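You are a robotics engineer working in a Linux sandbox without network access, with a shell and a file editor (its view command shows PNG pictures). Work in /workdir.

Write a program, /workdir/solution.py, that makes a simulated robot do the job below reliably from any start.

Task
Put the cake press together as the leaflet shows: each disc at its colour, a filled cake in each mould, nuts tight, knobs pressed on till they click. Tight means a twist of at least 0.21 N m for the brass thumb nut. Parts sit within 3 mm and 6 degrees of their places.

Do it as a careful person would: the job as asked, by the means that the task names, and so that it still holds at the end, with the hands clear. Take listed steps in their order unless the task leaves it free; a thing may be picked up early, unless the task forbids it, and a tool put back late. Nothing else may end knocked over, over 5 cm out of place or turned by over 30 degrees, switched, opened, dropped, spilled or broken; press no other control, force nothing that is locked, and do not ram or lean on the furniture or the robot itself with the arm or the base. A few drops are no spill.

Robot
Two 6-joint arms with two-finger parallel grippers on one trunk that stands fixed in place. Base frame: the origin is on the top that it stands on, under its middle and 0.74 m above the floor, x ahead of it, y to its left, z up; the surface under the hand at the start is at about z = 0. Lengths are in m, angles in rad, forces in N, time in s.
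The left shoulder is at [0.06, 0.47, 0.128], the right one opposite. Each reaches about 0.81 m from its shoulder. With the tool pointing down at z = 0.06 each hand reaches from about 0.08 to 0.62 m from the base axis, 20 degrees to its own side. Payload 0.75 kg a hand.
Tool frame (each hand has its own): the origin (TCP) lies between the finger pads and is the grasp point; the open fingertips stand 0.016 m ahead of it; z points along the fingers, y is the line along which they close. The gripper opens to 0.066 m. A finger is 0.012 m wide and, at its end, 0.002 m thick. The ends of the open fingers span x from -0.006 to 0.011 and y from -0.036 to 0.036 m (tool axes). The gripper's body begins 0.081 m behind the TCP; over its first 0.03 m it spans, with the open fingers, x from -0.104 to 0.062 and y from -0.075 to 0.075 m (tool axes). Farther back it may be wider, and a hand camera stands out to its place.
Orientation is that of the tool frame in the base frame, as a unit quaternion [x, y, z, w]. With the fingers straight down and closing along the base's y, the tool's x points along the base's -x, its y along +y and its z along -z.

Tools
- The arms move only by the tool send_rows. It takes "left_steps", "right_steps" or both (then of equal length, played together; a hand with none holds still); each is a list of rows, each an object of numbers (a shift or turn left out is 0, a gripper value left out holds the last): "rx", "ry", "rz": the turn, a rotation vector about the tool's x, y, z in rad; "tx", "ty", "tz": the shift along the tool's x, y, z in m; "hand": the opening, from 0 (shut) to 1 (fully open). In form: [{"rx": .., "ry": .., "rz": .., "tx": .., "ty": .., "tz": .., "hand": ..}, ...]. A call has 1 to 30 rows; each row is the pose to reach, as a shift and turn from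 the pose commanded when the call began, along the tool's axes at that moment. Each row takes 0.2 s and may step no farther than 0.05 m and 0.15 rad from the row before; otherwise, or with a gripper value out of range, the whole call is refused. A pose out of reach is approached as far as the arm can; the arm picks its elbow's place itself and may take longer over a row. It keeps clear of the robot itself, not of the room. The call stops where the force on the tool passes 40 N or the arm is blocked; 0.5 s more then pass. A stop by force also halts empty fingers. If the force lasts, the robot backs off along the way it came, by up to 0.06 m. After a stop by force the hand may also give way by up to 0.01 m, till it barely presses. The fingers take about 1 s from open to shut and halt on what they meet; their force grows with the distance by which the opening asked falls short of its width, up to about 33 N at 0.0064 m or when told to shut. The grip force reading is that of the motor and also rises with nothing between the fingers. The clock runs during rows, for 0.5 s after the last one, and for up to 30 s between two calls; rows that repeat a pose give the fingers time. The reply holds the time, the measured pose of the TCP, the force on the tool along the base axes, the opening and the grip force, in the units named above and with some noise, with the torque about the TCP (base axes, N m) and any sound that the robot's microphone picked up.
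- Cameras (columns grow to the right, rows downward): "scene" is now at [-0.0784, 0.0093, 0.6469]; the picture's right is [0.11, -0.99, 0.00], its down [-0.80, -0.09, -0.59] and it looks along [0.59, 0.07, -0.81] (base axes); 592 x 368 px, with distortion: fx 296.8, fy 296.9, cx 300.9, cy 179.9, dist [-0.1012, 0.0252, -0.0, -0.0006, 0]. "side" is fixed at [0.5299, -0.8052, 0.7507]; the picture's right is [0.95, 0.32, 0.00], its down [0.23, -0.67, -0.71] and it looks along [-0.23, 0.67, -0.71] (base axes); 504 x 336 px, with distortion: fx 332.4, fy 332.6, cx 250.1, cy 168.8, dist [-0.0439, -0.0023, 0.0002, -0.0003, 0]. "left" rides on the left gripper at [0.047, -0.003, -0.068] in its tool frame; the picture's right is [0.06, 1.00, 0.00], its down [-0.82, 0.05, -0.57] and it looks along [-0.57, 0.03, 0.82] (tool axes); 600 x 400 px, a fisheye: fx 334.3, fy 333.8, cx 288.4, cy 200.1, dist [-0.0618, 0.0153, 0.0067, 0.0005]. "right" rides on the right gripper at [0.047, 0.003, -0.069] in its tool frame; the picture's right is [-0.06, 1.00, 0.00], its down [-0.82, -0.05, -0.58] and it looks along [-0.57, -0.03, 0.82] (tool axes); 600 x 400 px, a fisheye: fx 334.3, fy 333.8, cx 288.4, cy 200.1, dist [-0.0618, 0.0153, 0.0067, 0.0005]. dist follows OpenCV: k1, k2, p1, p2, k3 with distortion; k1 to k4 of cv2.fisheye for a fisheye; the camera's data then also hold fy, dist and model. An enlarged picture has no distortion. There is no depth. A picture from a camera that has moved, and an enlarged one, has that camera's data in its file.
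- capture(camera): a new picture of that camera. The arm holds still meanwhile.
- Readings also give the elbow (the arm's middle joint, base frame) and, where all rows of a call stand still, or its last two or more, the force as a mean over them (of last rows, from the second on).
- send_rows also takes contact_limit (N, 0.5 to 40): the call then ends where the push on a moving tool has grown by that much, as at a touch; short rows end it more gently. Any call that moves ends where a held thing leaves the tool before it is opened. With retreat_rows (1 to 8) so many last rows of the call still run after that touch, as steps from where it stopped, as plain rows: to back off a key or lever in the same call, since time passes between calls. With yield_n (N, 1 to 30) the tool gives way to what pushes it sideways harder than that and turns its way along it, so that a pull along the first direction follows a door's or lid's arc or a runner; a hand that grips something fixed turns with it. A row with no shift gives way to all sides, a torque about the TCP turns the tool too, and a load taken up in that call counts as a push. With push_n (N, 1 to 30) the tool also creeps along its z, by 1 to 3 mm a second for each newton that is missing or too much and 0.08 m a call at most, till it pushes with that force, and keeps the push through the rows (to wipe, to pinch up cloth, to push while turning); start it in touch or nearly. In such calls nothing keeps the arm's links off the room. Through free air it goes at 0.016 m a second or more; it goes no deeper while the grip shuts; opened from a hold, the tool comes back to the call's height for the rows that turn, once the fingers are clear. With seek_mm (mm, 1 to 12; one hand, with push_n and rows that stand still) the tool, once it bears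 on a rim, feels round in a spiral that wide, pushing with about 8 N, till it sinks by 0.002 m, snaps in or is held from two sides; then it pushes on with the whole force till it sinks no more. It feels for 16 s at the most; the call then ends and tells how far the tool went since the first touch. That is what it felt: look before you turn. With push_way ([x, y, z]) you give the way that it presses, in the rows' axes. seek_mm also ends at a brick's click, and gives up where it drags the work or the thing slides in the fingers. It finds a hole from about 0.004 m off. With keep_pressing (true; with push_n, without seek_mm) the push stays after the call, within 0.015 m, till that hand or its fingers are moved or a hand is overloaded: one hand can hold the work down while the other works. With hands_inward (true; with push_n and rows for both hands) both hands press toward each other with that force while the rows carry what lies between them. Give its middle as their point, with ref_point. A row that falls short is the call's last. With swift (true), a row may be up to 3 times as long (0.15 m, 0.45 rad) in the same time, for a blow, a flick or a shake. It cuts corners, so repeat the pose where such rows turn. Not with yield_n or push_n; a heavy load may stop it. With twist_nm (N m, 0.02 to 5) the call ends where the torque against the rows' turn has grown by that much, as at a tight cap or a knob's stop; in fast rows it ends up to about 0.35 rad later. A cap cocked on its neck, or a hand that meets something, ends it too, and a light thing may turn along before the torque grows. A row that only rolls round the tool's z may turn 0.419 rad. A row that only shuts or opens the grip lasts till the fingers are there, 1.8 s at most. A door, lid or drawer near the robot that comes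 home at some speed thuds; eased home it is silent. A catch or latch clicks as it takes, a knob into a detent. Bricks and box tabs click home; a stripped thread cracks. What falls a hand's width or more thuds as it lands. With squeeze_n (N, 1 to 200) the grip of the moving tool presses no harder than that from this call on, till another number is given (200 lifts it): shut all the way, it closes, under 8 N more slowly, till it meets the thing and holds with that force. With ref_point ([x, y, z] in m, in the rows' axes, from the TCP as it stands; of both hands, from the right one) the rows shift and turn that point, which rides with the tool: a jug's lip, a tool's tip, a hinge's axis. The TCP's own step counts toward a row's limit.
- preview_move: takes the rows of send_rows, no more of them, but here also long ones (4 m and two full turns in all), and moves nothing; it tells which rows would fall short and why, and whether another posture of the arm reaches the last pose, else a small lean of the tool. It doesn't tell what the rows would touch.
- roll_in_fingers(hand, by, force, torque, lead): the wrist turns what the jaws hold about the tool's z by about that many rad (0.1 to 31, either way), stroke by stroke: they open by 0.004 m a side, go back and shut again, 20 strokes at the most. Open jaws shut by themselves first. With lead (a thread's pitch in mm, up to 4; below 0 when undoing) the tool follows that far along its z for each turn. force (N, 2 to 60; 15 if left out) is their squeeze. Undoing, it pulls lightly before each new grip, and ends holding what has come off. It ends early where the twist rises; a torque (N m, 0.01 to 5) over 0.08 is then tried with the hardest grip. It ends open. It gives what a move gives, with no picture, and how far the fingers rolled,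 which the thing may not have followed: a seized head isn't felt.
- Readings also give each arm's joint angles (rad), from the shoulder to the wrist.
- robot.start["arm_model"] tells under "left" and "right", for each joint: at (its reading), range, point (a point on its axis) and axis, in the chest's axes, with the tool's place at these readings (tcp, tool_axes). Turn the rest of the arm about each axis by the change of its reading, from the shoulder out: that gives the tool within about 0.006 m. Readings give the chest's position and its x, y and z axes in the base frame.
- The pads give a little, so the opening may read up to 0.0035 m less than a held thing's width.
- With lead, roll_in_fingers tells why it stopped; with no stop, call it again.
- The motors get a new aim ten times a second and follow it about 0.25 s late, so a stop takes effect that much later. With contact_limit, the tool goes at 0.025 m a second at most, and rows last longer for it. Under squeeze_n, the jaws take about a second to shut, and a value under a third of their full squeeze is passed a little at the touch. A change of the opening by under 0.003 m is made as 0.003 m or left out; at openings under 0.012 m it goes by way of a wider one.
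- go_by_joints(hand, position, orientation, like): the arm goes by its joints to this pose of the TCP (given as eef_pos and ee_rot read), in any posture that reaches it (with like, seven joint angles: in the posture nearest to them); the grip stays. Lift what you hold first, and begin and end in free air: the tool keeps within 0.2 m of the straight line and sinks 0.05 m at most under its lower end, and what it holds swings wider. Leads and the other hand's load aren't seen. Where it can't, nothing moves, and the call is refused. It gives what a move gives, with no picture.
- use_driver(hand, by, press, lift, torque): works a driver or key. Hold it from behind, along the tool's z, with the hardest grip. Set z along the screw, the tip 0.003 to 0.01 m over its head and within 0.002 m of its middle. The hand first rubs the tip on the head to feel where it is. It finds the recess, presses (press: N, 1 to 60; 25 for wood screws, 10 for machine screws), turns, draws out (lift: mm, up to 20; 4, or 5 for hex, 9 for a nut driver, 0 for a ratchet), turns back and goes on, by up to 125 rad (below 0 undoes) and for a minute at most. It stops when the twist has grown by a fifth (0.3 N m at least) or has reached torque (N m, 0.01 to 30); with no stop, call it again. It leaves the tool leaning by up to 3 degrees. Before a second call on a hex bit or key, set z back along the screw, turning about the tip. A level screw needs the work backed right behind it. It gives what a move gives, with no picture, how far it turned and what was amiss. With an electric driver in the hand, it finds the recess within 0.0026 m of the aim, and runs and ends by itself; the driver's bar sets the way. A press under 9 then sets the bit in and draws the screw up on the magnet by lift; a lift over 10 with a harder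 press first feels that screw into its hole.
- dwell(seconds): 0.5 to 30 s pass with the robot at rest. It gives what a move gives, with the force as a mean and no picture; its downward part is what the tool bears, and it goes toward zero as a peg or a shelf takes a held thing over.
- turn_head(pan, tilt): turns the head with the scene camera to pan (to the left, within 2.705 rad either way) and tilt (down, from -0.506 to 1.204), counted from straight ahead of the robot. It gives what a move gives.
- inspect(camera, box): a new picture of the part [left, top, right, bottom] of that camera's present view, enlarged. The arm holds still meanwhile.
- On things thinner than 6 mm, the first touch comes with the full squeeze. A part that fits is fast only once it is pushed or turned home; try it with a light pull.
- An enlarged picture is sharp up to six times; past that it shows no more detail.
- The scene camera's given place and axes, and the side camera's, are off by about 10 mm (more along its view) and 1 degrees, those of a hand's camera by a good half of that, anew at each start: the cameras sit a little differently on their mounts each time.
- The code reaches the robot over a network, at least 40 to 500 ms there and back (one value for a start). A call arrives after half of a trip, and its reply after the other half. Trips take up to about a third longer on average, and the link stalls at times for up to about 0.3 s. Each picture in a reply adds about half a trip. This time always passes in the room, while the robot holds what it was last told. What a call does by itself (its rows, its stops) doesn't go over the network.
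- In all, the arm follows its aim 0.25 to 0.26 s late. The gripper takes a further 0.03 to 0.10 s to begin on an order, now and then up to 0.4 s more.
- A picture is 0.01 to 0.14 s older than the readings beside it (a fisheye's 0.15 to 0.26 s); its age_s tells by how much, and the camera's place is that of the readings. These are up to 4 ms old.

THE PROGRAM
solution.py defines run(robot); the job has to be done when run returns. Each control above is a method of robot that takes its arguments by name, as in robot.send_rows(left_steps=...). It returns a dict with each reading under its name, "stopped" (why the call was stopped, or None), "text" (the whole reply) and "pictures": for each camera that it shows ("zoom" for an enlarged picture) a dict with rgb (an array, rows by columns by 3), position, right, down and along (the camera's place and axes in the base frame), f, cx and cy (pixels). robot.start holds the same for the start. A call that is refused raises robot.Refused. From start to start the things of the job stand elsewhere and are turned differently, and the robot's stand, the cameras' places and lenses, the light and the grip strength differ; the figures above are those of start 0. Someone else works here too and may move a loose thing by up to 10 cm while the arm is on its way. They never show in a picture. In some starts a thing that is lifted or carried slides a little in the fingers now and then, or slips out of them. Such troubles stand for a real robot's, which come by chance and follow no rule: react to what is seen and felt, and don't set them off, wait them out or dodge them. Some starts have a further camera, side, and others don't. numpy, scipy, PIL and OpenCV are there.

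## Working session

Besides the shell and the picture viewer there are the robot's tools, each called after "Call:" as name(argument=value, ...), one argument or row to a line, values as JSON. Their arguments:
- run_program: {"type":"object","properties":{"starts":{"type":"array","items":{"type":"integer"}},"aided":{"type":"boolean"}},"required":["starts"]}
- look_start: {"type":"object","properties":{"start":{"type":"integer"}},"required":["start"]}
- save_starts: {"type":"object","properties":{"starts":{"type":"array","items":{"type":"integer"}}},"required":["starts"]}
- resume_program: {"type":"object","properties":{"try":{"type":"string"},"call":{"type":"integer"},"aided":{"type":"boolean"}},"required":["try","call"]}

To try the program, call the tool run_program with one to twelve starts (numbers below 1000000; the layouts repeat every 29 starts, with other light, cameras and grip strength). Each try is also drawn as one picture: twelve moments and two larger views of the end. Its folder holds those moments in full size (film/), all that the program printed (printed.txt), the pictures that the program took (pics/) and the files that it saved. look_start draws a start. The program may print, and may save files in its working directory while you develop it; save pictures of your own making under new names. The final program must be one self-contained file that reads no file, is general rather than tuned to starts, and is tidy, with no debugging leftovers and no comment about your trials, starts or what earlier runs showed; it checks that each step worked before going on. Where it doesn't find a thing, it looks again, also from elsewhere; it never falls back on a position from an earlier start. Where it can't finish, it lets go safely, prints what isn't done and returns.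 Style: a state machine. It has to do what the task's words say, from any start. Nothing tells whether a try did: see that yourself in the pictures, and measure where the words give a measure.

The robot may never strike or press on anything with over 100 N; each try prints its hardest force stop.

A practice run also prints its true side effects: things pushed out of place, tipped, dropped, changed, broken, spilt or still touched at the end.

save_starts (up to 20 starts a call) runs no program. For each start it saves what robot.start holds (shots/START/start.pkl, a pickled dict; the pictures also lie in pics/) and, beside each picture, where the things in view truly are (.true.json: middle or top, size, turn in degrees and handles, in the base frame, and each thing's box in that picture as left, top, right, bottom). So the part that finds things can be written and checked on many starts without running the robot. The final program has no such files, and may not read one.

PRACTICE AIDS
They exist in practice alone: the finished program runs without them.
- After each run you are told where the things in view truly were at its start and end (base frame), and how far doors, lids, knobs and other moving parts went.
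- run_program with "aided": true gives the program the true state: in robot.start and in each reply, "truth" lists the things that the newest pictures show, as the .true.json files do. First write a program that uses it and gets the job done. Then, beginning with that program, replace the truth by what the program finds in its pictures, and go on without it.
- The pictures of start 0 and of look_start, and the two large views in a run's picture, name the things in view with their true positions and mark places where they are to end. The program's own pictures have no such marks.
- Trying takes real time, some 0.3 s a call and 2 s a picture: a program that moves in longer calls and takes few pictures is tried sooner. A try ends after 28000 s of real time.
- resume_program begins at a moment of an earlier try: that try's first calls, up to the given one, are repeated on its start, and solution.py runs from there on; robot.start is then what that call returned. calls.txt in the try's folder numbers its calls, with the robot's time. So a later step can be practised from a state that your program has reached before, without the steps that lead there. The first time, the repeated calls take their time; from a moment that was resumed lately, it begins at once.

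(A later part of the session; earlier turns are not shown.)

```bash
cd /workdir && cat src/40_arm.py src/50_bench.py
```

```text
# ---------------------------------------------------------------------------
# The arms
# ---------------------------------------------------------------------------

UPPER_ARM = np.array([0.05955, 0.0, 0.3])
FOREARM = 0.3
HAND = 0.1997
REACH = 0.598
JOINT_LOW = np.array([-3.0, -1.75, 0.4, -3.0, 0.25, -2.98])
JOINT_HIGH = np.array([3.0, 1.19, 3.05, 3.0, 2.1, 2.98])
SIDEWAYS = np.array([0.0, 1.0, 0.0])
JOINT_AXES = np.array([UP, SIDEWAYS, SIDEWAYS, UP, SIDEWAYS, UP])
LINKS = np.array([0 * UP, UPPER_ARM, FOREARM * UP, 0 * UP, 0 * UP, HAND * UP])
SOFTNESS = np.array([8.0, 2.8, 1.4, 8.0, 7.0, 20.0]) * 1e-3       # rad for each N m
PLAY = np.array([2.2, 11.0, 7.0, 2.2, 3.0, 4.5]) * 1e-3            # rad lost to friction
PLAY_UNDER_LOAD = np.array([0.0, 1.2, 0.0, 0.0, 0.0, 0.0]) * 1e-3  # more rad for each N m
DROOP = np.array([0.0, 2.0, 0.0, 0.0, 0.0, 0.0]) * 1e-3             # rad beyond the softness
FULL_OPENING = 0.066
LEAST_TURN = np.array([0.5, 0.8, 0.8, 1.2, 1.2, 2.0]) * 1e-3        # rad worth a push
ROW_KEYS = ("tx", "ty", "tz", "rx", "ry", "rz")


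def turns_about(axis, angles):
    """The rotation matrices about one axis for an array of angles."""
    cross = np.cross(np.eye(3), axis)
    angles = np.asarray(angles)[..., None, None]
    return np.eye(3) + np.sin(angles) * cross + (1 - np.cos(angles)) * (cross @ cross)


def joint_frames(joints):
    """The frames of the six joints and of the tool, from the shoulder, for one posture or many."""
    joints = np.asarray(joints)
    frames = np.tile(np.eye(4), (*joints.shape[:-1], 7, 1, 1))
    turn = np.eye(3)
    for index, (axis, link) in enumerate(zip(JOINT_AXES, LINKS)):
        turn = turn @ turns_about(axis, joints[..., index])
        frames[..., index, :3, :3] = frames[..., index + 1, :3, :3] = turn
        frames[..., index + 1, :3, 3] = frames[..., index, :3, 3] + turn @ link
    return frames


def joints_at(tool):
    """The joint angles, elbow up, for one or many poses of the tool from the shoulder."""
    x, y, z = np.moveaxis(tool[..., :3, 3] - HAND * tool[..., :3, 2], -1, 0)
    upper, crook = length(UPPER_ARM), np.arctan2(UPPER_ARM[0], UPPER_ARM[2])
    bend = np.arccos(np.clip((x * x + y * y + z * z - upper ** 2 - FOREARM ** 2) / (2 * upper * FOREARM), -1, 1))
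    raised = np.arctan2(FOREARM * np.sin(bend), upper + FOREARM * np.cos(bend))
    waist, shoulder, elbow = np.arctan2(y, x), np.arctan2(np.hypot(x, y), z) - raised - crook, bend + crook
    rest = turns_about(SIDEWAYS, -shoulder - elbow) @ turns_about(UP, -waist) @ tool[..., :3, :3]
    return np.stack([waist, shoulder, elbow, np.arctan2(rest[..., 1, 2], rest[..., 0, 2]),
                     np.arccos(np.clip(rest[..., 2, 2], -1, 1)), np.arctan2(rest[..., 2, 1], -rest[..., 2, 0])], -1)


def gravity_torques(joints, load):
    """What the links' weight and a load at the tool (kg) ask of each joint."""
    frames = joint_frames(joints)
    places = frames[:, :3, 3]
    axes = np.einsum("nij,nj->ni", frames[:6, :3, :3], JOINT_AXES)
    masses = ((0.8, 0.7 * places[2], 2),
              (0.74, places[2] + 0.63 * (places[4] - places[2]), 3),
              (0.9, apply(frames[6], [-0.012, 0, -0.1]), 6),
              (load, places[6], 6))
    torques = np.zeros(6)
    for mass, centre, count in masses:
        torques[:count] -= 9.81 * mass * np.cross(axes, centre - places[:6])[:count, 2]
    return torques




class Setback(Exception):
    """A step did not have the result it should."""


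def finger_edges(opening):
    """The edges of both fingers as the hand's camera sees them, in the tool's frame."""
    shape = Shape(1.0)
    corners = np.array([(18.5, 24.8, -36), (8.3, 1.9, 15.6), (8.3, 0, 15.8), (-1.7, 0, 15.8), (-20.6, 5.3, -37)])
    for side in (-1, 1):
        finger = (corners + (0, opening / MM / 2, 0)) * (1, side, 1)
        for start, end in zip(finger, finger[1:]):
            shape.line(start, end)
    return shape


class Geometry:
    """Where an arm's tool and camera truly are for given readings, learnt from pictures.

    The errors are those of the camera's mount, the joints' zeros, their give under load
    and the shoulder's pose, six numbers each.
    """

    SPREAD = np.repeat([0.008, 0.012, 0.04, 0.04, 0.001, 0.003, 0.002, 0.003], 3)
    NOISE = np.repeat([0.0005, 0.002], 3)

    def __init__(self, shoulder, mount):
        self.shoulder, self.given_mount = shoulder, mount
        self.errors, self.expected = np.zeros(24), np.zeros(24)
        self.certainty = np.diag(1 / self.SPREAD)
        self.sightings = []

    @property
    def mount(self):
        return self.given_mount @ nudged(np.eye(4), self.errors[:6])

    @property
    def base(self):
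        return nudged(self.shoulder, self.errors[18:])

    def slack(self, joints, load):
        return self.errors[6:12] + self.errors[12:18] * gravity_torques(joints, load)

    def tool_at(self, joints, load):
        return self.base @ joint_frames(joints + self.slack(joints, load))[6]

    def readings_for(self, joints, load):
        return joints - self.slack(joints, load)

    def learn_mount(self, pictures):
        """Finds the camera's mount from pictures of the fingers, each with their opening."""
        def placing(twist):
            return inverse(self.given_mount @ nudged(np.eye(4), twist))

        shapes = [(view, finger_edges(opening)) for view, opening in pictures]
        outlines = [Outline(view, shape.points, shape.tangents, placing) for view, shape in shapes]
        shifts = span(0.016, 0.001)
        trials = twists(x=shifts, y=shifts, z=span(0.03, 0.003))
        score = sum(outline.thinned(80).likeness(trials, 3) for outline in outlines)
        twist, covariance = fit(outlines, trials[score.argmax()], self.SPREAD[:6], (8, 6, 5, 4, 3, 2, 2, 2))
        if np.mean([outline.matched(twist).mean() for outline in outlines]) < 0.5:
            raise Setback("the fingers were not found in the hand's picture")
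        self.errors[:6] = self.expected[:6] = twist
        self.certainty[:6, :6] = whitening(covariance + np.diag((self.NOISE / 10) ** 2))

    def learn(self, joints, camera, covariance):
        """Takes in one more measured pose of the camera."""
        self.sightings.append((joints, camera, whitening(covariance + np.diag(self.NOISE ** 2))))

        def misfit(errors):
            self.errors = errors
            gaps = [weight @ difference(inverse(seen) @ self.tool_at(read, 0) @ self.mount, np.eye(4))
                    for read, seen, weight in self.sightings]
            return np.concatenate(gaps + [self.certainty @ (errors - self.expected)])

        self.errors = least_squares(misfit, self.errors, x_scale=self.SPREAD, max_nfev=6).x


def whitening(covariance):
    return np.linalg.inv(np.linalg.cholesky(covariance))


class Arm:
    """One arm. Its aims allow for sag and friction; its poses and joints are the true ones."""

    def __init__(self, robot, hand):
        self.robot, self.hand = robot, hand
        self.side = np.sign(SHOULDERS[hand][1])
        self.shoulder = upright(*np.array(SHOULDERS[hand]) * MM, 0.128)
        self.held = None      # a part, with its pose in the tool's frame
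        self.command = None   # the pose last commanded, from the shoulder
        self.drift = np.eye(4)
        self.read(robot.start)
        given = View(robot.start["pictures"][hand]).given
        self.geometry = Geometry(self.shoulder, inverse(self.shoulder @ self.read_pose) @ given)

    def read(self, reply):
        matrix = Rotation.from_quat(reply[self.hand + "_ee_rot"]).as_matrix()
        self.read_pose = inverse(self.shoulder) @ pose(matrix, reply[self.hand + "_eef_pos"])
        self.readings = joints_at(self.read_pose)
        self.opening = reply[self.hand + "_gripper_width"]
        return reply

    @property
    def load(self):
        return self.held.kind.mass if self.held else 0.0

    @property
    def joints(self):
        return self.readings + self.geometry.slack(self.readings, self.load)

    @property
    def base(self):
        return self.drift @ self.geometry.base

    @property
    def limits(self):
        return np.array([JOINT_LOW, JOINT_HIGH]) + self.geometry.errors[6:12]

    @property
    def tool(self):
        return self.base @ joint_frames(self.joints)[6]

    def joints_for(self, tool):
        return joints_at(inverse(self.base) @ tool)

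    def aim(self, joints, sense):
        """The command that brings the joints there as they turn in the given senses."""
        readings = self.geometry.readings_for(joints, self.load)
        torques = gravity_torques(readings, self.load)
        play = PLAY + PLAY_UNDER_LOAD * np.abs(torques)
        return joint_frames(readings - DROOP - SOFTNESS * torques + sense * play)[6]

    def relax(self):
        """Commands the arm to stay where it is without pressing on anything."""
        aim = self.aim(self.joints, 0)
        goal = self.shoulder @ aim
        self.read(self.robot.go_by_joints(hand=self.hand, position=goal[:3, 3].tolist(),
                                          orientation=Rotation.from_matrix(goal[:3, :3]).as_quat().tolist()))
        self.command = aim

    def send(self, aims, opening=None, **options):
        """Sends one row for each aim; an aim of None holds the command."""
        if self.command is None:
            self.relax()
        rows = []
        for aim in aims:
            step = np.eye(4) if aim is None else inverse(self.command) @ aim
            rows.append(dict(zip(ROW_KEYS, difference(step, np.eye(4)).tolist())))
            if opening is not None:
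                rows[-1]["hand"] = float(np.clip(opening / FULL_OPENING, 0, 1))
        reply = self.read(self.robot.send_rows(**{self.hand + "_steps": rows}, **options))
        if reply["stopped"] or "push_n" in options or "out of reach" in reply["text"]:
            self.command = None
        elif aims[-1] is not None:
            self.command = aims[-1]
        return reply

    def follow(self, path):
        """Moves smoothly through joint angles that lie close together."""
        path = np.vstack([self.joints, np.clip(path, *self.limits)])
        tools = joint_frames(path)[:, 6]
        steps = np.array([difference(after, before) for before, after in zip(tools, tools[1:])])
        turns = np.abs(np.diff(path, axis=0))
        times = np.r_[0, np.cumsum(np.maximum.reduce([length(steps[:, :3]) / 0.022, length(steps[:, 3:]) / 0.075,
                                                      turns.max(1) / 0.075]) + 1e-9)]
        count = int(max(times[-1], 20 * np.sqrt(min(turns.sum(0).max(), 1)))) + 1
        if count > 28:
            half = np.searchsorted(times, times[-1] / 2)
            self.follow(path[1:half + 1])
            self.follow(path[half + 1:])
            return
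        share = np.linspace(0, 1, count + 1)
        rows = np.array([np.interp(share ** 2 * (3 - 2 * share) * times[-1], times, angles) for angles in path.T]).T
        senses = np.sign(np.diff(rows, axis=0)) * (turns.sum(0) > LEAST_TURN)
        aims = [self.aim(joints, sense) for joints, sense in zip(rows[1:], senses)]
        reply = self.send(aims + [aims[-1], self.aim(rows[-1], 0)], swift=True)
        if reply["stopped"]:
            raise Setback(f"the {self.hand} arm was stopped: {reply['stopped']}")

    def move_straight(self, goal):
        start = self.tool
        way = difference(goal, start)
        way[3:] *= np.abs(way[3:]) > 0.004
        count = int(max(length(way[:3]) / 0.01, length(way[3:]) / 0.03)) + 1
        self.follow([self.joints_for(nudged(start, way * (step + 1) / count)) for step in range(count)])

    def settle(self, goal, tolerance, tries=5):
        """Moves to the goal again and again till the tool is that close beside it."""
        for _ in range(tries):
            error = difference(goal, self.tool)
            if length(error[:2]) < tolerance and abs(error[2]) < tolerance + 0.6 * MM and length(error[3:]) < 0.012:
                return
            self.move_straight(goal)

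    def open(self, opening):
        self.send([None] * 2, opening, squeeze_n=200)

    def shut(self, force):
        self.send([None] * 4, 0.0, squeeze_n=force)

    def capture(self):
        return View(self.robot.capture(camera=self.hand)["pictures"][self.hand])

    def look(self):
        """A picture from the hand, with its true pose and the fingers masked."""
        view = self.capture()
        view.camera = self.tool @ self.geometry.mount
        points = finger_edges(self.opening).points
        mask = np.zeros(view.blocked.shape, np.uint8)
        for side in (-1, 1):
            finger = points[side * points[:, 1] > 0]
            root = [(x, side * (self.opening / 2 + y), -0.055) for x in (-0.029, 0.027) for y in (0.005, 0.03)]
            pixels = view.project(apply(self.tool, np.vstack([finger, root])))
            cv2.fillConvexPoly(mask, cv2.convexHull(np.int32(pixels)), 1)
        view.blocked = cv2.dilate(mask, np.ones((11, 11))) > 0
        return view


# ---------------------------------------------------------------------------
# What stands where on the table
# ---------------------------------------------------------------------------

class Bench:
    """The plate, the fixtures and the parts, as last seen."""

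    def __init__(self, robot):
        self.robot = robot
        self.stand = Thing(STAND, np.eye(4))
        self.plate = None
        self.marks = []
        self.furniture = [self.stand, Thing(WALL, np.eye(4))]
        self.loose = []
        self.seated = {}
        self.head_error = np.eye(4)

    @property
    def fixtures(self):
        return [*self.furniture, self.plate, *self.seated.values()]

    @property
    def things(self):
        return self.fixtures + self.loose

    def seat_of(self, kind, index):
        return self.plate.frame @ upright(0, kind.places[index] * MM, kind.seat)

    def missing(self, kind):
        """How many parts of a kind are neither in place nor known to lie on the table."""
        return len(kind.places) - sum(thing.kind is kind for thing in self.things)

    def enlarged(self, box):
        view = View(self.robot.inspect(camera="scene", box=[int(edge) for edge in box])["pictures"]["zoom"])
        view.camera = self.head_error @ view.given
        return view

    def overview(self):
        """The table from above, pieced together from enlarged pictures of the head's camera."""
        size = View(self.robot.start["pictures"]["scene"]).size
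        corners = [np.array(corner) * size * 0.317 for corner in itertools.product(range(3), repeat=2)]
        tiles = [self.enlarged([*corner, *(corner + 0.365 * size)]) for corner in corners]
        if self.plate is None:
            self.find_plate(from_above(tiles))
            for tile in tiles:
                tile.camera = self.head_error @ tile.given
        return from_above(tiles)

    def find_plate(self, plan):
        """Finds the plate and, by it and the feet of the arms, how the head's camera truly sits."""
        shifts = span(0.045, 0.003)
        trials = twists(x=shifts, y=shifts, z=span(0.024, 0.008), rz=span(3 * DEG, DEG))
        motion, match, _ = register([self.stand], plan, upright(0.06, 0), (0.03, 0.03, 0.02, 0, 0, 0.03),
                                    trials=trials, blur=3)
        camera = inverse(motion) @ plan.camera

        bluish = (plan.rgb * plan.gain) @ (-1, 0, 1) > 0
        cover = cv2.blur(np.float32(bluish & ~plan.blocked), (320, 100))
        row, column = np.unravel_index(cover.argmax(), cover.shape)
        x, y, _ = plan.on_level([column, row], 0.016)[0]
        shifts = span(0.03, 0.003)
        trials = twists(x=shifts, y=shifts, rz=span(20 * DEG, DEG))
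        plate = measure(Thing(PLATE, upright(x + 0.007, y)), plan, (0.03, 0.03, 0.02, 0.03, 0.03, 0.3),
                        trials=trials, blur=3, tries=3)
        if min(match, plate.match) < 0.3:
            raise Setback("the base plate was not found")

        x, y, _ = apply(inverse(motion), plate.place)
        placings = ((self.stand.moved(motion), lambda twist: inverse(nudged(camera, twist[:6]))),
                    (plate, lambda twist: inverse(nudged(camera, twist[:6]))
                     @ upright(x + twist[6], y + twist[7], 0, twist[8])))
        outlines, pixels = [], []
        for thing, placing in placings:
            edges = visible_edges(thing, plan, ())
            pixels.append(plan.project(edges[:, :3]))
            outlines.append(Outline(plan, apply(inverse(thing.frame), edges[:, :3]),
                                    edges[:, 3:] @ thing.frame[:3, :3], placing))
        spread = np.array([0.03] * 8 + [1.0])
        twist = least_squares(lambda twist: np.concatenate(
            [(outline.pixels(twist) - seen).ravel() for outline, seen in zip(outlines, pixels)]
            + [twist / spread]), np.zeros(9)).x
        twist, _ = fit(outlines, twist, spread, (5, 4, 3, 3, 2, 2, 1.5))
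        self.head_error = nudged(camera, twist[:6]) @ inverse(plan.camera)
        self.plate = Thing(PLATE, upright(x + twist[6], y + twist[7], 0, twist[8]))

    def read_marks(self, plan):
        patches = [[(MARK_X, y + aside, 16) for aside in range(-12, 13, 4)] for y in STATIONS]
        self.marks = [colour_at(plan, apply(self.plate.frame, np.array(patch) * MM)) for patch in patches]

    def find_leaflet(self, plan):
        """The leaflet is the largest pale patch behind the plate; its lower edge is on the table."""
        colours = plan.rgb * plan.gain
        pale = (colours[..., 2] > 0.78 * colours[..., 1]) & (colours[..., 1] > 0.5)
        pale = cv2.morphologyEx(np.uint8(pale), cv2.MORPH_CLOSE, np.ones((5, 5)))
        xs, ys = np.arange(self.plate.place[0] + 0.08, TABLE[1, 0], MM), np.arange(*TABLE[:, 1], MM)
        grid = np.dstack([*np.meshgrid(xs, ys, indexing="ij"), np.zeros((len(xs), len(ys)))])
        cover = cv2.blur(sample(np.float32(pale), plan.project(grid)), (420, 1))
        rows = np.nonzero(cover.max(1) > 0.9)[0]
        if len(rows):
            middle = ys[cover[rows[0]:rows[0] + 10].sum(0).argmax()]
            frame = pose(rotation([0, LEAFLET_LEAN, 0]), [xs[rows[0]], middle, 0])
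            self.furniture.append(Thing(LEAFLET, frame))

    def find_tray(self):
        """The tray lies under the row of cakes."""
        cakes = np.array([part.place[:2] for part in self.loose if part.kind is CAKE])
        if len(cakes) == len(CAKE.places):
            way = np.linalg.svd(cakes - cakes.mean(0))[2][0]
            self.furniture.append(Thing(TRAY, upright(*cakes.mean(0), 0, np.arctan2(way[1], way[0]))))

    def take_stock(self, plan):
        """Adds what the plan shows of the missing parts, the best matches first."""
        found = [part for kind in KINDS if self.missing(kind)
                 for part in find_upright(plan, kind, self.fixtures)]
        for part in sorted(found, key=lambda part: -part.match):
            core = apply(part.frame, [0, 0, 0.006])
            free = all(thing.distance(core) > 0.008 for thing in self.things if thing.shape is not TRAY)
            if free and self.missing(part.kind):
                self.loose.append(part)
```

```bash
cd /workdir && cat src/60_plan.py src/70_machine.py
```

```text
# ---------------------------------------------------------------------------
# Planning grasps and ways
# ---------------------------------------------------------------------------

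DOWNWARD = np.diag([-1.0, 1.0, -1.0])
PAD = np.array([0.002, 0.0, 0.012])   # the middle of what the fingers grip with, in the tool's frame
TIP = 0.0158
AMPLE = 0.016                         # more clearance than this is no better
HOVER = 0.025
DETOUR = 4.0                          # what setting a part down on the way costs
LEANS = np.array([0, 10, -10, 20, -20, 30, -30, 40]) * DEG


def balls_in(xs, ys, zs, radius):
    """Balls (x, y, z, radius) that fill a box given in millimetres."""
    axes = [np.linspace(low + 0.7 * radius, high - 0.7 * radius, max(2, round((high - low) / radius / 1.5)))
            for low, high in (xs, ys, zs)]
    return np.array([(*centre, radius) for centre in itertools.product(*axes)]) * MM


def finger_balls():
    """Balls on the skin of one finger, with y counted from the inner face of its tip."""
    heights = (-60, -48, -37, -15, 15)
    sides = ((-29, -27, -20.6, -12.8, -1.7), (27, 27, 18.7, 14.4, 8.3), (6, 6, 6, 4, 1), (28, 28, 26, 16, 1.5))
    balls = []
    for z in (15, 10, 4, -3, -10, -18, -27, -37, -48, -60):
        back, front, inner, outer = (np.interp(z, heights, side) for side in sides)
        for x in np.linspace(back, front, int((front - back) / 9) + 2):
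            balls += [(x, y, z, 0.8) for y in np.linspace(inner, outer, int((outer - inner) / 12) + 2)]
    return np.array(balls) * MM


FINGER_BALLS = finger_balls()
HAND_BALLS = np.vstack([balls_in((-32, 31), (-75, 75), (-102, -70), 12),
                        balls_in((-118, -30), (-24, 24), (-140, -84), 14),
                        balls_in((28, 62), (-15, 15), (-100, -65), 9),
                        np.array([(0, 0, z, 42) for z in (-130, -165, -200)]) * MM])


def part_balls(part):
    """Balls that fill a part, in the frame that its pose is given in."""
    balls = [balls_in(*(box.T / MM), 6) for box in part.shape.boxes]
    for _, _, radius, low, high, _ in part.shape.cylinders:
        for z in np.linspace(low, high, int((high - low) / 0.012) + 2):
            rim = Shape(12).circle(radius / MM, z / MM).points
            balls.append(np.c_[rim, np.zeros(len(rim))])
    balls = np.vstack(balls)
    return np.c_[apply(part.frame, balls[:, :3]), balls[:, 3]]


def gripper_balls(opening):
    finger = FINGER_BALLS + (0, opening / 2, 0, 0)
    return np.vstack([finger, finger * (1, -1, 1, 1), HAND_BALLS])


def clearances(arm, postures, balls, obstacles):
    """How far balls that ride on the tool, and the forearm, stay from the obstacles."""
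    frames = arm.base @ joint_frames(postures)
    tools, elbows, wrists = frames[:, 6], frames[:, None, 2, :3, 3], frames[:, None, 4, :3, 3]
    forearms = wrists + np.linspace(0.1, 1, 8)[:, None] * (elbows - wrists)
    centres = np.hstack([balls[:, :3] @ tools[:, :3, :3].transpose(0, 2, 1) + tools[:, None, :3, 3], forearms])
    radii = np.r_[balls[:, 3], np.full(8, 0.042)]
    gaps = np.where(radii > 0.005, centres[..., 2] - radii, 2 * AMPLE)
    middles = centres.mean(0)
    sweeps = length(centres - middles).max(0) + radii
    for thing in obstacles:
        near = thing.distance(middles) < sweeps + 2 * AMPLE
        if near.any():
            gaps[:, near] = np.minimum(gaps[:, near], thing.distance(centres[:, near]) - radii[near])
    return np.minimum(gaps.min(1), 2 * AMPLE)


def within_reach(arm, tools):
    wrists = ((inverse(arm.base) @ tools) @ (0, 0, -HAND, 1))[..., :3]
    joints, (low, high) = arm.joints_for(tools), arm.limits
    return ((length(wrists) < REACH) & (length(wrists[..., :2]) > 0.1)
            & ((low < joints) & (joints < high)).all(-1))


def grip_on(kind, lean):
    """The tool's pose in the frame of a part that it holds at that lean."""
    pad = PAD * (kind is not NUT, 0, 1)
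    return pose(rotation([0, -lean, 0]) @ DOWNWARD, (kind.hold + TIP - PAD[2]) * UP) @ pose(place=-pad)


@dataclass
class Stance:
    """A pose of the tool at a part, to be reached from straight above."""

    arm: Arm
    tool: np.ndarray
    rise: float
    opening: float
    cost: float

    @property
    def above(self):
        return shifted(self.tool, self.rise * UP)


def best_stance(arm, tools, rise, openings, obstacles):
    """Of the tool's poses, the one with the most room and the least twist of the wrist, or None."""
    ways = np.array([[shifted(tool, lift * UP) for lift in (0, 0.012, 0.006 + rise / 2, rise)] for tool in tools])
    ways = ways[within_reach(arm, ways).all(1)]
    if not len(ways):
        return None
    postures = arm.joints_for(ways)
    strain = 0.25 * np.abs(postures[:, 0, 5]) + 0.5 * np.abs(postures[:, 0, 3])
    best = None
    for narrowing, opening in enumerate(np.minimum(openings, FULL_OPENING)):
        if best is None or best.cost > 2 * narrowing:
            room = clearances(arm, postures.reshape(-1, 6), gripper_balls(opening), obstacles).reshape(len(ways), -1)
            costs = strain + 2 * narrowing + 12 * np.maximum(1 - room[:, 1:].min(1) / AMPLE, 0) ** 2
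            costs[room.min(1) < 0.001] = np.inf
            if costs.min() < (best.cost if best else np.inf):
                best = Stance(arm, ways[costs.argmin(), 0], rise, opening, costs.min())
    return best


def headings(kind):
    """The turns about a part's axis at which the fingers can close on it."""
    return [upright(0, 0, 0, angle * DEG) for angle in ((90, 270) if kind is BAR else range(0, 360, 10))]


def pick_stance(arm, part, lean, obstacles):
    kind = part.kind
    tools = [part.frame @ heading @ grip_on(kind, lean) for heading in headings(kind)]
    rise = part.shape.bounds()[1][2] - kind.hold + HOVER
    return best_stance(arm, tools, rise, kind.width + np.array([0.014, 0.007]), obstacles)


def place_stance(arm, kind, goal, final, grip, obstacles):
    goal = shifted(goal, final * kind.fall * UP)
    tools = [goal @ heading @ grip for heading in headings(kind)]
    rise = kind.entry + 0.012 - goal[2, 3] if final else HOVER
    return best_stance(arm, tools, rise, kind.width + np.array([0.012, 0.007]), obstacles)


@dataclass
class Transfer:
    """One trip of a part in one hand: to its seat (final), or to a free spot for a new grip."""

    part: Thing
    pick: Stance
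    goal: np.ndarray
    final: bool
    cost: float


def free_spots(bench, part, count=6):
    """Places on the table with room round them, well within the reach of both arms."""
    spots = np.array(list(itertools.product(np.arange(0.04, 0.5, 0.01), span(0.25, 0.01), [0.005])))
    room = np.min([thing.distance(spots) for thing in bench.things if thing is not part], 0)
    stretch = np.max([length(spots[:, :2] - np.array(shoulder) * MM) for shoulder in SHOULDERS.values()], 0)
    costs = np.where(room > 0.042, np.maximum(stretch, 0.54) - 2 * np.minimum(room, 0.075), np.inf)
    chosen = []
    while len(chosen) < count and costs.min() < np.inf:
        chosen.append(spots[costs.argmin()])
        costs[length(spots - chosen[-1]) < 0.05] = np.inf
    return [upright(x, y) for x, y, _ in chosen]


def plan_transfer(arms, bench, parts, seat):
    """The first trip of the cheapest way for one of the parts to the seat, or None."""
    kind = parts[0].kind
    grips = list(itertools.product(LEANS, arms))

    def others(part):
        return [thing for thing in bench.things if thing is not part]

    def leaning(lean, weight):
        return weight * abs(lean) * (1 + 2 * abs(lean))

    @cache
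    def taking(lean, arm, part, standing):
        return pick_stance(arm, standing, lean, others(part))

    @cache
    def seating(lean, arm):
        return place_stance(arm, kind, seat, True, grip_on(kind, lean), bench.things)

    def cheapest(start, end, weight, limit):
        """The cost and first stance of the best trip between two places, if it is under the limit."""
        first = None
        for lean, arm in grips:
            cost = leaning(lean, weight)
            there = cost < limit and end(lean, arm)
            here = there and cost + there.cost < limit and start(lean, arm)
            if here and cost + here.cost + there.cost < limit:
                limit, first = cost + here.cost + there.cost, here
        return limit, first

    best, limit = None, np.inf
    care = 5 if kind is CAKE else 12
    for part in parts:
        limit, pick = cheapest(partial(taking, part=part, standing=part), seating, care, limit)
        if pick:
            best = Transfer(part, pick, seat, True, limit)
    for part in parts if kind not in (CAKE, BAR) else ():
        for spot in free_spots(bench, part) if limit > DETOUR + 0.5 else ():
            at_spot = partial(taking, part=part, standing=replace(part, frame=spot))
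            onward, second = cheapest(at_spot, seating, care, limit - DETOUR - 0.5)
            cost, pick = cheapest(partial(taking, part=part, standing=part), at_spot, 5, limit - DETOUR - onward - 0.5)
            if pick and second:
                limit = cost + DETOUR + onward
                best = Transfer(part, pick, spot, False, limit)
    return best


def climb(arm, tool, height):
    """Joint angles that raise the tool to a height, drawing it in where the reach runs out."""
    postures = []
    for z in np.linspace(0, max(height - tool[2, 3], 0), 12):
        local = inverse(arm.base) @ shifted(tool, z * UP)
        wrist = apply(local, -HAND * UP)
        excess = length(wrist[:2]) - np.sqrt(max(REACH ** 2 - wrist[2] ** 2, 0.01))
        postures.append(joints_at(shifted(local, -max(excess, 0) * unit(wrist * (1, 1, 0)))))
    return np.array(postures)


def plan_way(arm, goal, obstacles):
    """Joint angles that take the tool up, across and down to the goal, no higher than needed."""
    start = arm.tool
    balls = gripper_balls(arm.opening)
    if arm.held:
        balls = np.vstack([balls, part_balls(arm.held)])
    ways = []
    for height in np.arange(max(start[2, 3], goal[2, 3]), 0.4, 0.015):
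        up, down = climb(arm, start, height), climb(arm, goal, height)[::-1]
        across = np.linspace(up[-1], down[0], int(np.abs(down[0] - up[-1]).max() / 0.02) + 2)
        room = clearances(arm, across, balls, obstacles)
        ends = clearances(arm, np.vstack([up, down]), balls, obstacles)
        ways.append((min(room.min(), ends.min() + AMPLE), np.vstack([up, across, down])))
        if room.min() > 1.2 * AMPLE:
            break
    room, way = max(ways, key=lambda way: way[0])
    if room < 0.006:
        raise Setback(f"no clear way for the {arm.hand} arm")
    return way


# ---------------------------------------------------------------------------
# The state machine
# ---------------------------------------------------------------------------

State = Enum("State", "CLEAR_VIEW SURVEY CALIBRATE CHOOSE APPROACH GRASP CARRY LOWER SCREW PRESS "
                      "RELEASE VERIFY INSPECT RECOVER GIVE_UP DONE")

HEAD_TILT = 1.09
# Where a hand looks at the plate from to learn its geometry: x, y to its own side, z, pitch, roll.
LOOKOUTS = ((0.28, 0.36, 0.26, 0.0, 0.0), (0.43, 0.30, 0.21, 0.0, 0.25), (0.45, 0.14, 0.20, 0.2, 0.0),
            (0.30, 0.17, 0.27, 0.3, -0.25), (0.14, 0.24, 0.20, 0.0, 0.2), (0.16, 0.06, 0.23, 0.2, -0.2),
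            (0.20, -0.03, 0.19, 0.0, 0.0))


def park_pose(arm):
    return pose(DOWNWARD, (0.28, 0.5 * arm.side, 0.288))


class Assembly:
    """Each state is the method of its name, and returns the next state."""

    def __init__(self, robot):
        self.robot = robot
        self.bench = Bench(robot)
        self.arms = [Arm(robot, hand) for hand in SHOULDERS]
        self.arm = None        # the arm at work; the other one is parked
        self.job = None        # the kind of part and the index of the place that is being filled
        self.transfer = None
        self.stance = None
        self.setbacks = Counter()
        self.state = State.CLEAR_VIEW

    def step(self):
        try:
            self.state = getattr(self, self.state.name.lower())()
        except (Setback, self.robot.Refused) as trouble:
            print(f"Setback in {self.state.name}: {trouble}")
            self.setbacks[self.job] += 1
            self.state = State.RECOVER if self.setbacks[self.job] < 3 else State.DONE

    # -- Helpers -------------------------------------------------------------

    def travel(self, goal):
        self.arm.relax()
        self.arm.follow(plan_way(self.arm, goal, self.bench.things))

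    def use(self, arm):
        """Parks the arm at work, unless it is this one."""
        if self.arm not in (arm, None):
            self.travel(park_pose(self.arm))
        self.arm = arm

    def find_held(self, view):
        """Measures how the part sits in the fingers."""
        arm = self.arm
        tool = arm.tool
        spread = (0.003, 0, 0, 0, 0, 0) if arm.held.kind is CAKE else (0.005, 0.0005, 0.005, 0.005, 0.1, 0.02 * (arm.held.kind is BAR))
        part = measure(arm.held.moved(tool), view, spread, axes=tool[:3, :3],
                       trials=twists(x=span(0.004, 0.0005), z=span(0.004, 0.001)))
        if part.match < 0.4:
            raise Setback(f"the {part.kind.name} is not in the fingers as it was")
        arm.held = part.moved(inverse(tool))

    def find_plate(self, view):
        """Corrects the arm's geometry here by how the plate lies in the picture."""
        arm, bench = self.arm, self.bench
        others = bench.things + ([arm.held.moved(arm.tool)] if arm.held else [])
        spread = (0.002, 0.002, 0.001, 0.001, 0.001, 0.003)
        motion, match, _ = register([bench.plate], view, pose(place=view.camera[:3, 3]), spread, others,
                                    twists(x=span(0.003, 0.001), y=span(0.003, 0.001)))
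        if match > 0.4:
            arm.drift = inverse(motion) @ arm.drift
            view.camera = inverse(motion) @ view.camera

    def tool_over(self, seat, height):
        """The tool's pose that holds the part upright at a height over its seat."""
        part = self.arm.tool @ self.arm.held.frame
        yaw = yaw_of(part)
        if self.arm.held.kind is BAR:
            yaw = yaw_of(seat) + np.pi * round((yaw - yaw_of(seat)) / np.pi)
        return upright(*seat[:2, 3], seat[2, 3] + height, yaw) @ inverse(self.arm.held.frame)

    def aim_point(self):
        """Where the held part has to go: onto the part that receives it, if there is one."""
        kind, index = self.job
        receiver = {MOULD: DISC, CAKE: MOULD, PLUNGER: MOULD, KNOB: PLUNGER}.get(kind)
        goal = self.transfer.goal.copy()
        if receiver and self.transfer.final:
            goal[:2, 3] = apply(self.bench.seated[receiver, index].frame, (kind.entry - receiver.seat) * UP)[:2]
        return goal

    # -- States --------------------------------------------------------------

    def clear_view(self):
        for arm in self.arms:
            arm.read(self.robot.go_by_joints(hand=arm.hand, position=park_pose(arm)[:3, 3].tolist(),
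                                             orientation=[0, 1, 0, 0]))
        self.robot.turn_head(pan=0.0, tilt=HEAD_TILT)
        return State.SURVEY

    def survey(self):
        bench = self.bench
        first = bench.plate is None
        self.use(None)
        plan = bench.overview()
        bench.loose = []
        if first:
            bench.read_marks(plan)
            bench.find_leaflet(plan)
        bench.take_stock(plan)
        if first:
            bench.find_tray()
        return State.CALIBRATE

    def calibrate(self):
        for arm in self.arms[::-1]:
            if len(arm.geometry.sightings) >= 5:
                continue
            self.use(arm)
            pictures = []
            for opening in (0.02, FULL_OPENING):
                arm.open(opening)
                pictures.append((arm.capture(), arm.opening))
            arm.geometry.learn_mount(pictures)
            for x, y, z, pitch, roll in LOOKOUTS:
                place = np.array([x, y * arm.side, z])
                way = self.bench.plate.place - place
                turn = Rotation.from_euler("ZYX", (np.arctan2(way[1], way[0]), pitch, roll * arm.side))
                self.travel(pose(turn.as_matrix() @ DOWNWARD, place))
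                view = arm.look()
                limit = (9 if len(arm.geometry.sightings) < 1 else 3) * DEG
                trials = twists(rx=span(limit, 0.5 * DEG), ry=span(limit, 0.5 * DEG),
                                rz=span(limit / 2, 1.5 * DEG), z=span(limit / 12, 0.012))
                landmarks = [self.bench.plate, *self.bench.loose]
                motion, match, covariance = register(landmarks, view, view.camera, [0.02] * 3 + [0.1] * 3,
                                                     self.bench.things, trials, 3, 3)
                if match > 0.5:
                    arm.geometry.learn(arm.readings, inverse(motion) @ view.camera, covariance)
            if len(arm.geometry.sightings) < 5:
                raise Setback(f"the {arm.hand} hand's camera did not make out the table")
        return State.CHOOSE

    def choose(self):
        bench = self.bench
        jobs = [(kind, index) for kind in KINDS for index in range(len(kind.places))
                if (kind, index) not in bench.seated]
        if not jobs:
            return State.INSPECT
        kind, index = self.job = jobs[0]
        parts = [part for part in bench.loose if part.kind is kind]
        if kind is DISC:
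            parts = [part for part in parts
                     if np.argmin([hue_gap(part.colour, mark) for mark in bench.marks]) == index]
        for arm in self.arms:
            arm.drift = np.eye(4)
        self.transfer = parts and plan_transfer(self.arms, bench, parts, bench.seat_of(kind, index))
        if not self.transfer:
            raise Setback(f"no {kind.name} can be taken")
        return State.APPROACH

    def approach(self):
        part, stance = self.transfer.part, self.transfer.pick
        self.use(stance.arm)
        self.arm.open(stance.opening)
        self.travel(stance.above)
        turns = span(3 * DEG, DEG) if part.kind is BAR else (0,)
        seen = measure(part, self.arm.look(), (0.01, 0.01, 0.0005, 0, 0, 0.1 * (part.kind is BAR)), self.bench.things,
                       trials=twists(x=span(0.008, 0.001), y=span(0.008, 0.001), rz=turns))
        if seen.match < 0.4:
            raise Setback(f"the {part.kind.name} is not where it was")
        self.stance = replace(stance, tool=seen.frame @ inverse(part.frame) @ stance.tool)
        part.frame = seen.frame
        return State.GRASP

    def grasp(self):
        arm, part, stance = self.arm, self.transfer.part, self.stance
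        arm.settle(shifted(stance.above, (0.005 - HOVER) * UP), 1.2 * MM)
        arm.settle(stance.tool, 0.8 * MM)
        arm.shut(3 if part.kind is CAKE else 200)
        if not 0.75 * part.kind.width - 0.002 < arm.opening < part.kind.width + 0.002:
            raise Setback(f"the fingers missed the {part.kind.name}")
        self.bench.loose.remove(part)
        arm.held = part.moved(inverse(arm.tool))
        arm.held.frame[1, 3] = 0
        arm.move_straight(shifted(arm.tool, 0.015 * UP))
        self.find_held(arm.look())
        return State.CARRY

    def carry(self):
        arm = self.arm
        self.stance = place_stance(arm, arm.held.kind, self.transfer.goal, self.transfer.final,
                                   inverse(arm.held.frame), self.bench.things)
        if self.stance is None:
            raise Setback(f"the {arm.held.kind.name} cannot be set down as it is held")
        self.travel(self.stance.above)
        return State.LOWER

    def lower(self):
        arm, final = self.arm, self.transfer.final
        kind, seat = arm.held.kind, self.aim_point()
        entry = (kind.entry - kind.seat) * final
        for _ in range(1 + final):
            view = arm.look()
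            if final:
                self.find_plate(view)
            self.find_held(view)
            arm.settle(self.tool_over(seat, entry + 0.003), (0.5 if final else 2) * MM)
        if kind is NUT and final:
            return State.SCREW
        if kind is KNOB and final:
            return State.PRESS
        depth = kind.fall * final - 0.001
        goal = self.tool_over(seat, depth)
        arm.move_straight(goal)
        if arm.tool[2, 3] - goal[2, 3] > 0.003:
            arm.settle(goal, 1.5 * MM, 3)
        if arm.tool[2, 3] - goal[2, 3] > 0.003:
            raise Setback(f"the {kind.name} does not go down into its place")
        return State.RELEASE

    def release(self):
        arm = self.arm
        part = self.transfer.part = arm.held.moved(arm.tool)
        arm.open(self.stance.opening)
        arm.held = None
        self.bench.loose.append(part)
        top = part.place[2] + part.shape.bounds()[1][2]
        arm.follow(climb(arm, arm.tool, top + TIP + 0.015))
        return State.VERIFY

    def verify(self):
        part, goal = self.transfer.part, self.transfer.goal
        part.frame = upright(*part.place[:2], goal[2, 3], yaw_of(part.frame))
        view = self.arm.look()
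        if self.transfer.final:
            self.find_plate(view)
        tilt = 0.02 * (part.kind in (PLUNGER, BAR))
        seen = measure(part, view, (0.003, 0.003, 0.002, tilt, tilt, 0.02 * (part.kind is BAR)), self.bench.things,
                       trials=twists(x=span(0.003, 0.001), y=span(0.003, 0.001)))
        part.frame = seen.frame
        if self.transfer.final:
            self.bench.loose.remove(part)
            self.bench.seated[self.job] = part
        return State.CHOOSE

    def screw(self):
        arm = self.arm
        arm.move_straight(self.tool_over(self.aim_point(), NUT.entry - NUT.seat - 0.003))
        for _ in range(8):
            reply = arm.read(self.robot.roll_in_fingers(hand=arm.hand, by=12.0, force=20, torque=0.3, lead=1.25))
            arm.command = None
            self.find_held(arm.look())
            if reply["stopped"]:
                break
        return State.RELEASE

    def press(self):
        arm = self.arm
        arm.move_straight(self.tool_over(self.aim_point(), 0.0))
        self.find_held(arm.look())
        for force in (4, 8, 14, 20, 28):
            reply = arm.send([None] * 5, push_n=force)
            if "click" in reply["text"]:
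                break
        self.find_held(arm.look())
        return State.RELEASE

    def inspect(self):
        self.use(None)
        return State.DONE

    def recover(self):
        return State.DONE


def run(robot):
    assembly = Assembly(robot)
    while assembly.state is not State.DONE:
        assembly.step()
```

```bash
cd /workdir && cat dev/harness.py dev/wrapper.py dev/lib.py dev/sum.py dev/rd.py dev/ov.py; cat solution.py
```

```text
"""Development wrapper: log.txt, overlays (ov/), checkpoints (ck/NCALL_STATE.pkl)."""
import sys; sys.path.insert(0,'/workdir/dev')
import lib,io,traceback
from lib import *
CONST={k:v for k,v in vars(lib).items() if isinstance(v,(Kind,Shape))}
CONST.update({k.name+'.shape':k.shape for k in KINDS})
class P(pickle.Pickler):
    def persistent_id(s,o):
        if isinstance(o,Spy): return 'robot'
        if isinstance(o,lib.State): return 'State.'+o.name
        for k,v in CONST.items():
            if v is o: return k
class U(pickle.Unpickler):
    robot=None
    def persistent_load(s,k): return s.robot if k=='robot' else lib.State[k[6:]] if k.startswith('State.') else CONST[k]
def save(o,f): P(open(f,'wb')).dump(o)
def load(f,robot=None): u=U(open(f,'rb')); u.robot=robot; return u.load()
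LOGF=None
def log(*a):
    print(*a,file=LOGF or sys.stdout,flush=True)
def f1(v): return '['+' '.join('%.1f'%x for x in np.ravel(v))+']'
KNOWN=('clock','left_','right_','chest','head pan','left joints','right joints')
class Spy:
    def __init__(s,robot,n=0): s.r=robot; s.n=n; s.start=robot.start; s.Refused=robot.Refused; s.clock=0; s.truth=None; s.replies=[]
    def __getattr__(s,name):
        def call(**kw):
            r=getattr(s.r,name)(**kw); s.n+=name!='preview_move'; s.clock=r.get('clock',s.clock); s.last=r
            if r.get('truth') and r.get('pictures'): s.truth=r['truth']
            s.replies.append((s.n,name,kw,{k:v for k,v in r.items() if k!='pictures'}))
            if name not in('capture','inspect'):
                x=[l for l in r['text'].split('\n') if l.strip() and not l.startswith(KNOWN)]
                if x: log('    #%d %s:'%(s.n,name),' / '.join(x)[:600])
            return r
        return call
_reg=lib.register; NOV=[0]
def register(things,view,pivot,spread,others=(),trials=None,blur=2.0,tries=1):
    r=_reg(things,view,pivot,spread,others,trials,blur,tries)
    if view.size[0]<1000 and LOGF and not QUIET[0]:
        NOV[0]+=1; t=things[0]; name=t.kind.name if t.kind else 'plate' if len(things)==1 else 'all'
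        log('    ov%d %s %s m=%.2f'%(NOV[0],sys._getframe(2 if sys._getframe(1).f_code.co_name=='measure' else 1).f_code.co_name,name,r[1]),f1(difference(inverse(pivot)@r[0]@pivot,np.eye(4))*1000))
        cv2.imwrite('ov/%d.jpg'%NOV[0],overlay(things,view,r[0],others))
        v=object.__new__(View); v.__dict__.update(view.__dict__,_directions={},rgb=view.rgb.astype(np.float16))
        save((things,v,pivot,spread,others,trials,blur,tries),'ov/%d.pkl'%NOV[0])
    return r
QUIET=[False]
def loadov(f):
    a=list(load(f)); a[1].rgb=a[1].rgb.astype(np.float32); return a
def overlay(things,view,motion,others,sc=1):
    mv=[t.moved(motion) for t in things]; oth=[o for o in others if o not in things]
    e=np.vstack([visible_edges(t,view,mv+oth) for t in mv])
    return draw(view,[Outline(view,e[:,:3],e[:,3:],lambda x:inverse(view.camera))],0,sc)
lib.register=register
def begin(robot,ck=None):
    global LOGF
    LOGF=open('log.txt','w'); os.makedirs('ov',exist_ok=True); os.makedirs('ck',exist_ok=True)
    if ck:
        spy=Spy(robot,int(os.path.basename(ck).split('_')[0])); A,spy.start=load(ck,spy)
    else: spy=Spy(robot); A=Assembly(spy)
    return A,spy
def go(A,spy,until=lambda A:False):
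    try:
        while A.state is not State.DONE and not until(A):
            st=A.state; slim={'pictures':{'scene':spy.start['pictures']['scene']}}
            save((A,slim),'ck/%04d_%s.pkl'%(spy.n,st.name)); t=time.process_time(); n=spy.n
            so=sys.stdout; sys.stdout=buf=io.StringIO()
            try: A.step()
            finally: sys.stdout=so
            if buf.getvalue(): print(buf.getvalue(),end=''); log('!!',buf.getvalue().strip())
            x=''
            if st is State.CHOOSE and A.state is State.APPROACH:
                T=A.transfer; x='%s %d %s %s from %s lean %.0f cost %.1f'%(A.job[0].name,A.job[1],T.pick.arm.hand,'final' if T.final else 'to '+f1(T.goal[:2,3]*1000),f1(T.part.place*1000),180-lean_of(T.pick.tool)/DEG,T.cost)
            elif A.arm and A.arm.held: x='w=%.1f part-goal %s'%(A.arm.opening*1000,f1(((A.arm.tool@A.arm.held.frame)[:3,3]-A.transfer.goal[:3,3])*1000))
            elif st is State.VERIFY: x='part-goal %s tilt %.1f'%(f1((A.transfer.part.place-A.transfer.goal[:3,3])*1000),lean_of(A.transfer.part.frame)/DEG)
            log('%s%s #%d t=%.0f cpu=%.1f'%('' if st is State.CHOOSE else '  ',st.name,n,spy.clock,time.process_time()-t),x)
        save((A,{'pictures':{'scene':spy.start['pictures']['scene']}}),'ck/%04d_END.pkl'%spy.n)
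    except Exception: log(traceback.format_exc()); print(traceback.format_exc()[-600:])
    pickle.dump(spy.replies,open('replies.pkl','wb'))
def rundir(n): return glob.glob('/workdir/runs/%s*'%n)[0]
def picture(run,n):
    f=[f for f in glob.glob(rundir(run)+'/pics/%03d_*.json'%n) if 'true' not in f][0]
    d=json.load(open(f)); d['rgb']=cv2.imread(f[:-4]+'png')[...,::-1]; return d
def replies(run): return {n:(name,kw,r) for n,name,kw,r in pickle.load(open(rundir(run)+'/replies.pkl','rb'))}
import sys; sys.path.insert(0,'/workdir/dev')
from harness import *
def run(robot):
    ck=open('/workdir/dev/resume.txt').read().split()
    A,spy=begin(robot,glob.glob(rundir(ck[0])+'/ck/%s*'%ck[1])[0] if ck and robot.start.get('clock',1)>0 else None)
    go(A,spy,eval('lambda A:'+(open('/workdir/dev/until.txt').read().strip() or 'False')))
import glob,pickle,json,sys,os,time
for _f in sorted(glob.glob('/workdir/src/*.py')): exec(compile(open(_f).read(),_f,'exec'))
np.set_printoptions(precision=2,suppress=True,linewidth=200)
def draw(view,outs,x,sc=2):
    im=cv2.resize(np.clip(view.rgb,0,255).astype(np.uint8)[...,::-1],None,fx=sc,fy=sc,interpolation=cv2.INTER_CUBIC)
    for o in outs:
        if o.view is not view or not len(o.points): continue
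        for p,m in zip(o.pixels(x),o.matched(x)):
            cv2.circle(im,tuple(np.round(((p+.5)*sc-.5)*8).astype(int).tolist()),7,(0,255,0) if m else (0,0,255),-1,cv2.LINE_AA,3)
    return im
def tile(ims,cols,out='/workdir/view/a.png'):
    h=max(i.shape[0] for i in ims); w=max(i.shape[1] for i in ims); rows=-(-len(ims)//cols)
    M=np.zeros((rows*h,cols*w,3),np.uint8)
    for k,i in enumerate(ims): M[k//cols*h:k//cols*h+i.shape[0],k%cols*w:k%cols*w+i.shape[1]]=i
    cv2.imwrite(out,M)
import sys,glob,re
for d in sorted(glob.glob('/workdir/runs/%s*'%sys.argv[1])):
    out=[];cur=d.split('/')[-1]
    for l in open(d+'/log.txt'):
        l=l.rstrip(); w=l.split()
        if not w: continue
        if l.startswith('CHOOSE'):
            out.append(cur); m=re.search(r'cpu=\S+ (\w+ \d \w)\w+ (\w+).*lean (\S+) cost (\S+)',l)
            cur='%s %s'%(w[1],'%s%s l%s c%s:'%(m[1],'' if m[2]=='final' else ' RELAY',m[3],m[4]) if m else 'CHOOSE')
        elif w[0].startswith('ov'):
            m=float(w[3][2:])
            if m<.65: cur+=' %s:%s%.2f'%(w[0],w[1].replace('find_','')[:4],m)
        elif w[0] in('GRASP',) and len(w)>4: cur+=' '+w[4]
        elif w[0]=='VERIFY': cur+=' '+w[2]+' '+' '.join(w[5:])
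        elif w[0].isupper() and w[0] in('APPROACH','GRASP','CARRY','LOWER','RELEASE','ALIGN'): pass
        elif w[0].isupper(): cur+=' '+w[0]+w[1]
        else: cur+='\n      '+l.strip()[:int(sys.argv[3]) if len(sys.argv)>3 else 230]
    out.append(cur); print('\n'.join(out[int(sys.argv[2]) if len(sys.argv)>2 else 0:]))
import sys; sys.path.insert(0,'/workdir/dev')
from harness import *
run,a0,b0=sys.argv[1],int(sys.argv[2]),int(sys.argv[3]); R=replies(run)
ck=[f for f in sorted(glob.glob(rundir(run)+'/ck/*'),key=os.path.getmtime) if int(os.path.basename(f)[:4])<b0][-1]
A,_=load(ck); a=A.arm; h=a.hand
for n in range(a0,b0+1):
    if n not in R or h+'_eef_pos' not in R[n][2]: continue
    name,kw,r=R[n]; a.read(r)
    x=difference(a.tool@a.held.frame,A.transfer.goal)[:3] if a.held else difference(a.tool,A.stance.tool)[:3]
    print(n,name[:4],len(kw.get(h+'_steps',[])),'t',r['clock'],f1(x*1000),'w',r[h+'_gripper_width'],'g',r[h+'_gripper_force'],'F',r.get(h+'_mean force',r[h+'_contact_force']),'Mz',r[h+'_moment'][2])
import sys,glob; sys.path.insert(0,'/workdir/dev')
from lib import *
d=glob.glob('/workdir/runs/%s*'%sys.argv[1])[0]; ims=[]
for n in sys.argv[2:]:
    im=cv2.imread(f'{d}/ov/{n}.jpg'); cv2.putText(im,n,(5,20),0,.7,(0,255,255),2); ims.append(im)
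tile(ims,min(len(ims),3 if len(ims)!=4 else 2))
import sys; sys.path.insert(0,'/workdir/dev')
from harness import *
def run(robot):
    A,spy=begin(robot,rundir('015')+'/ck/0484_END.pkl'); spy.n=478; a=A.arm; seat=A.aim_point(); a.read(robot.start); a.command=None
    def rep(t):
        r=spy.last; log(t,spy.n,'t%.0f'%spy.clock,f1(((a.tool@a.held.frame)[:3,3]-seat[:3,3])*1000),'roll %.3f'%a.readings[5],'w',a.opening,'g',r['left_gripper_force'],'Mz',r['left_moment'][2],'Fz',r['left_contact_force'][2])
    def see(K=NUT):
        v=a.look(); p=Thing(K.shape,shifted(seat,.004*UP),K)
        s=measure(p,v,(.001,.001,.01,0,0,0),trials=twists(z=span(.008,.0005))); log('   seen',f1((s.place-seat[:3,3])*1000),'%.2f'%s.match); return s.place[2]-seat[2,3]
    def roll(to,dz,rate=.4,**kw):
        q=a.joints; n=int(abs(to-q[5])/rate)+1; t0=a.tool
        qs=[q]+[a.joints_for(shifted(t0,dz*UP*(i+1)/n)) for i in range(n)]
        for i in range(n): qs[i+1][5]=q[5]+(to-q[5])*(i+1)/n
        s=np.sign(np.round(qs[-1]-q,5))
        a.send([a.aim(x,s) for x in qs[1:]],swift=True,**kw)
    lo,hi=a.limits[:,5]
    a.held.frame[0,3]=.002
    a.open(.039); roll(lo,0); a.settle(A.tool_over(seat,.0005),.0008,3); a.shut(200); rep('grip')
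    roll(lo+2.5,0,twist_nm=.06); rep('fast')
    roll(a.joints[5]+2.9,0,.1,twist_nm=.06); rep('slow'); a.relax(); see()
    a.open(.039); a.settle(A.tool_over(seat,0),.0006,4); a.shut(200); rep('grip'); q=a.joints; r0=a.readings[5]
    for k in range(1,17):
        a.send([a.aim(q+[0,0,0,0,0,.012*k],0)]*2); rep('creep %.0f lag %.0f'%(12*k,12*k-1000*(a.readings[5]-r0)))
    a.relax(); A.state=State.RELEASE
    go(A,spy,lambda A:A.state is State.CHOOSE)
    A.bench.seated[NUT,1]=[p for p in A.bench.loose if p.kind is NUT][0]
    go(A,spy,lambda A:A.state is State.PRESS); seat=A.aim_point()
    for h in (.008,.004,0,-.004,-.008,-.012,-.016,-.02):
        a.move_straight(A.tool_over(seat,h)); rep('press %.0f'%(h*1000)); c='lick' in spy.last['text']; see(KNOB)
        if c: break
    A.state=State.RELEASE; go(A,spy,lambda A:A.state is State.CHOOSE)
```

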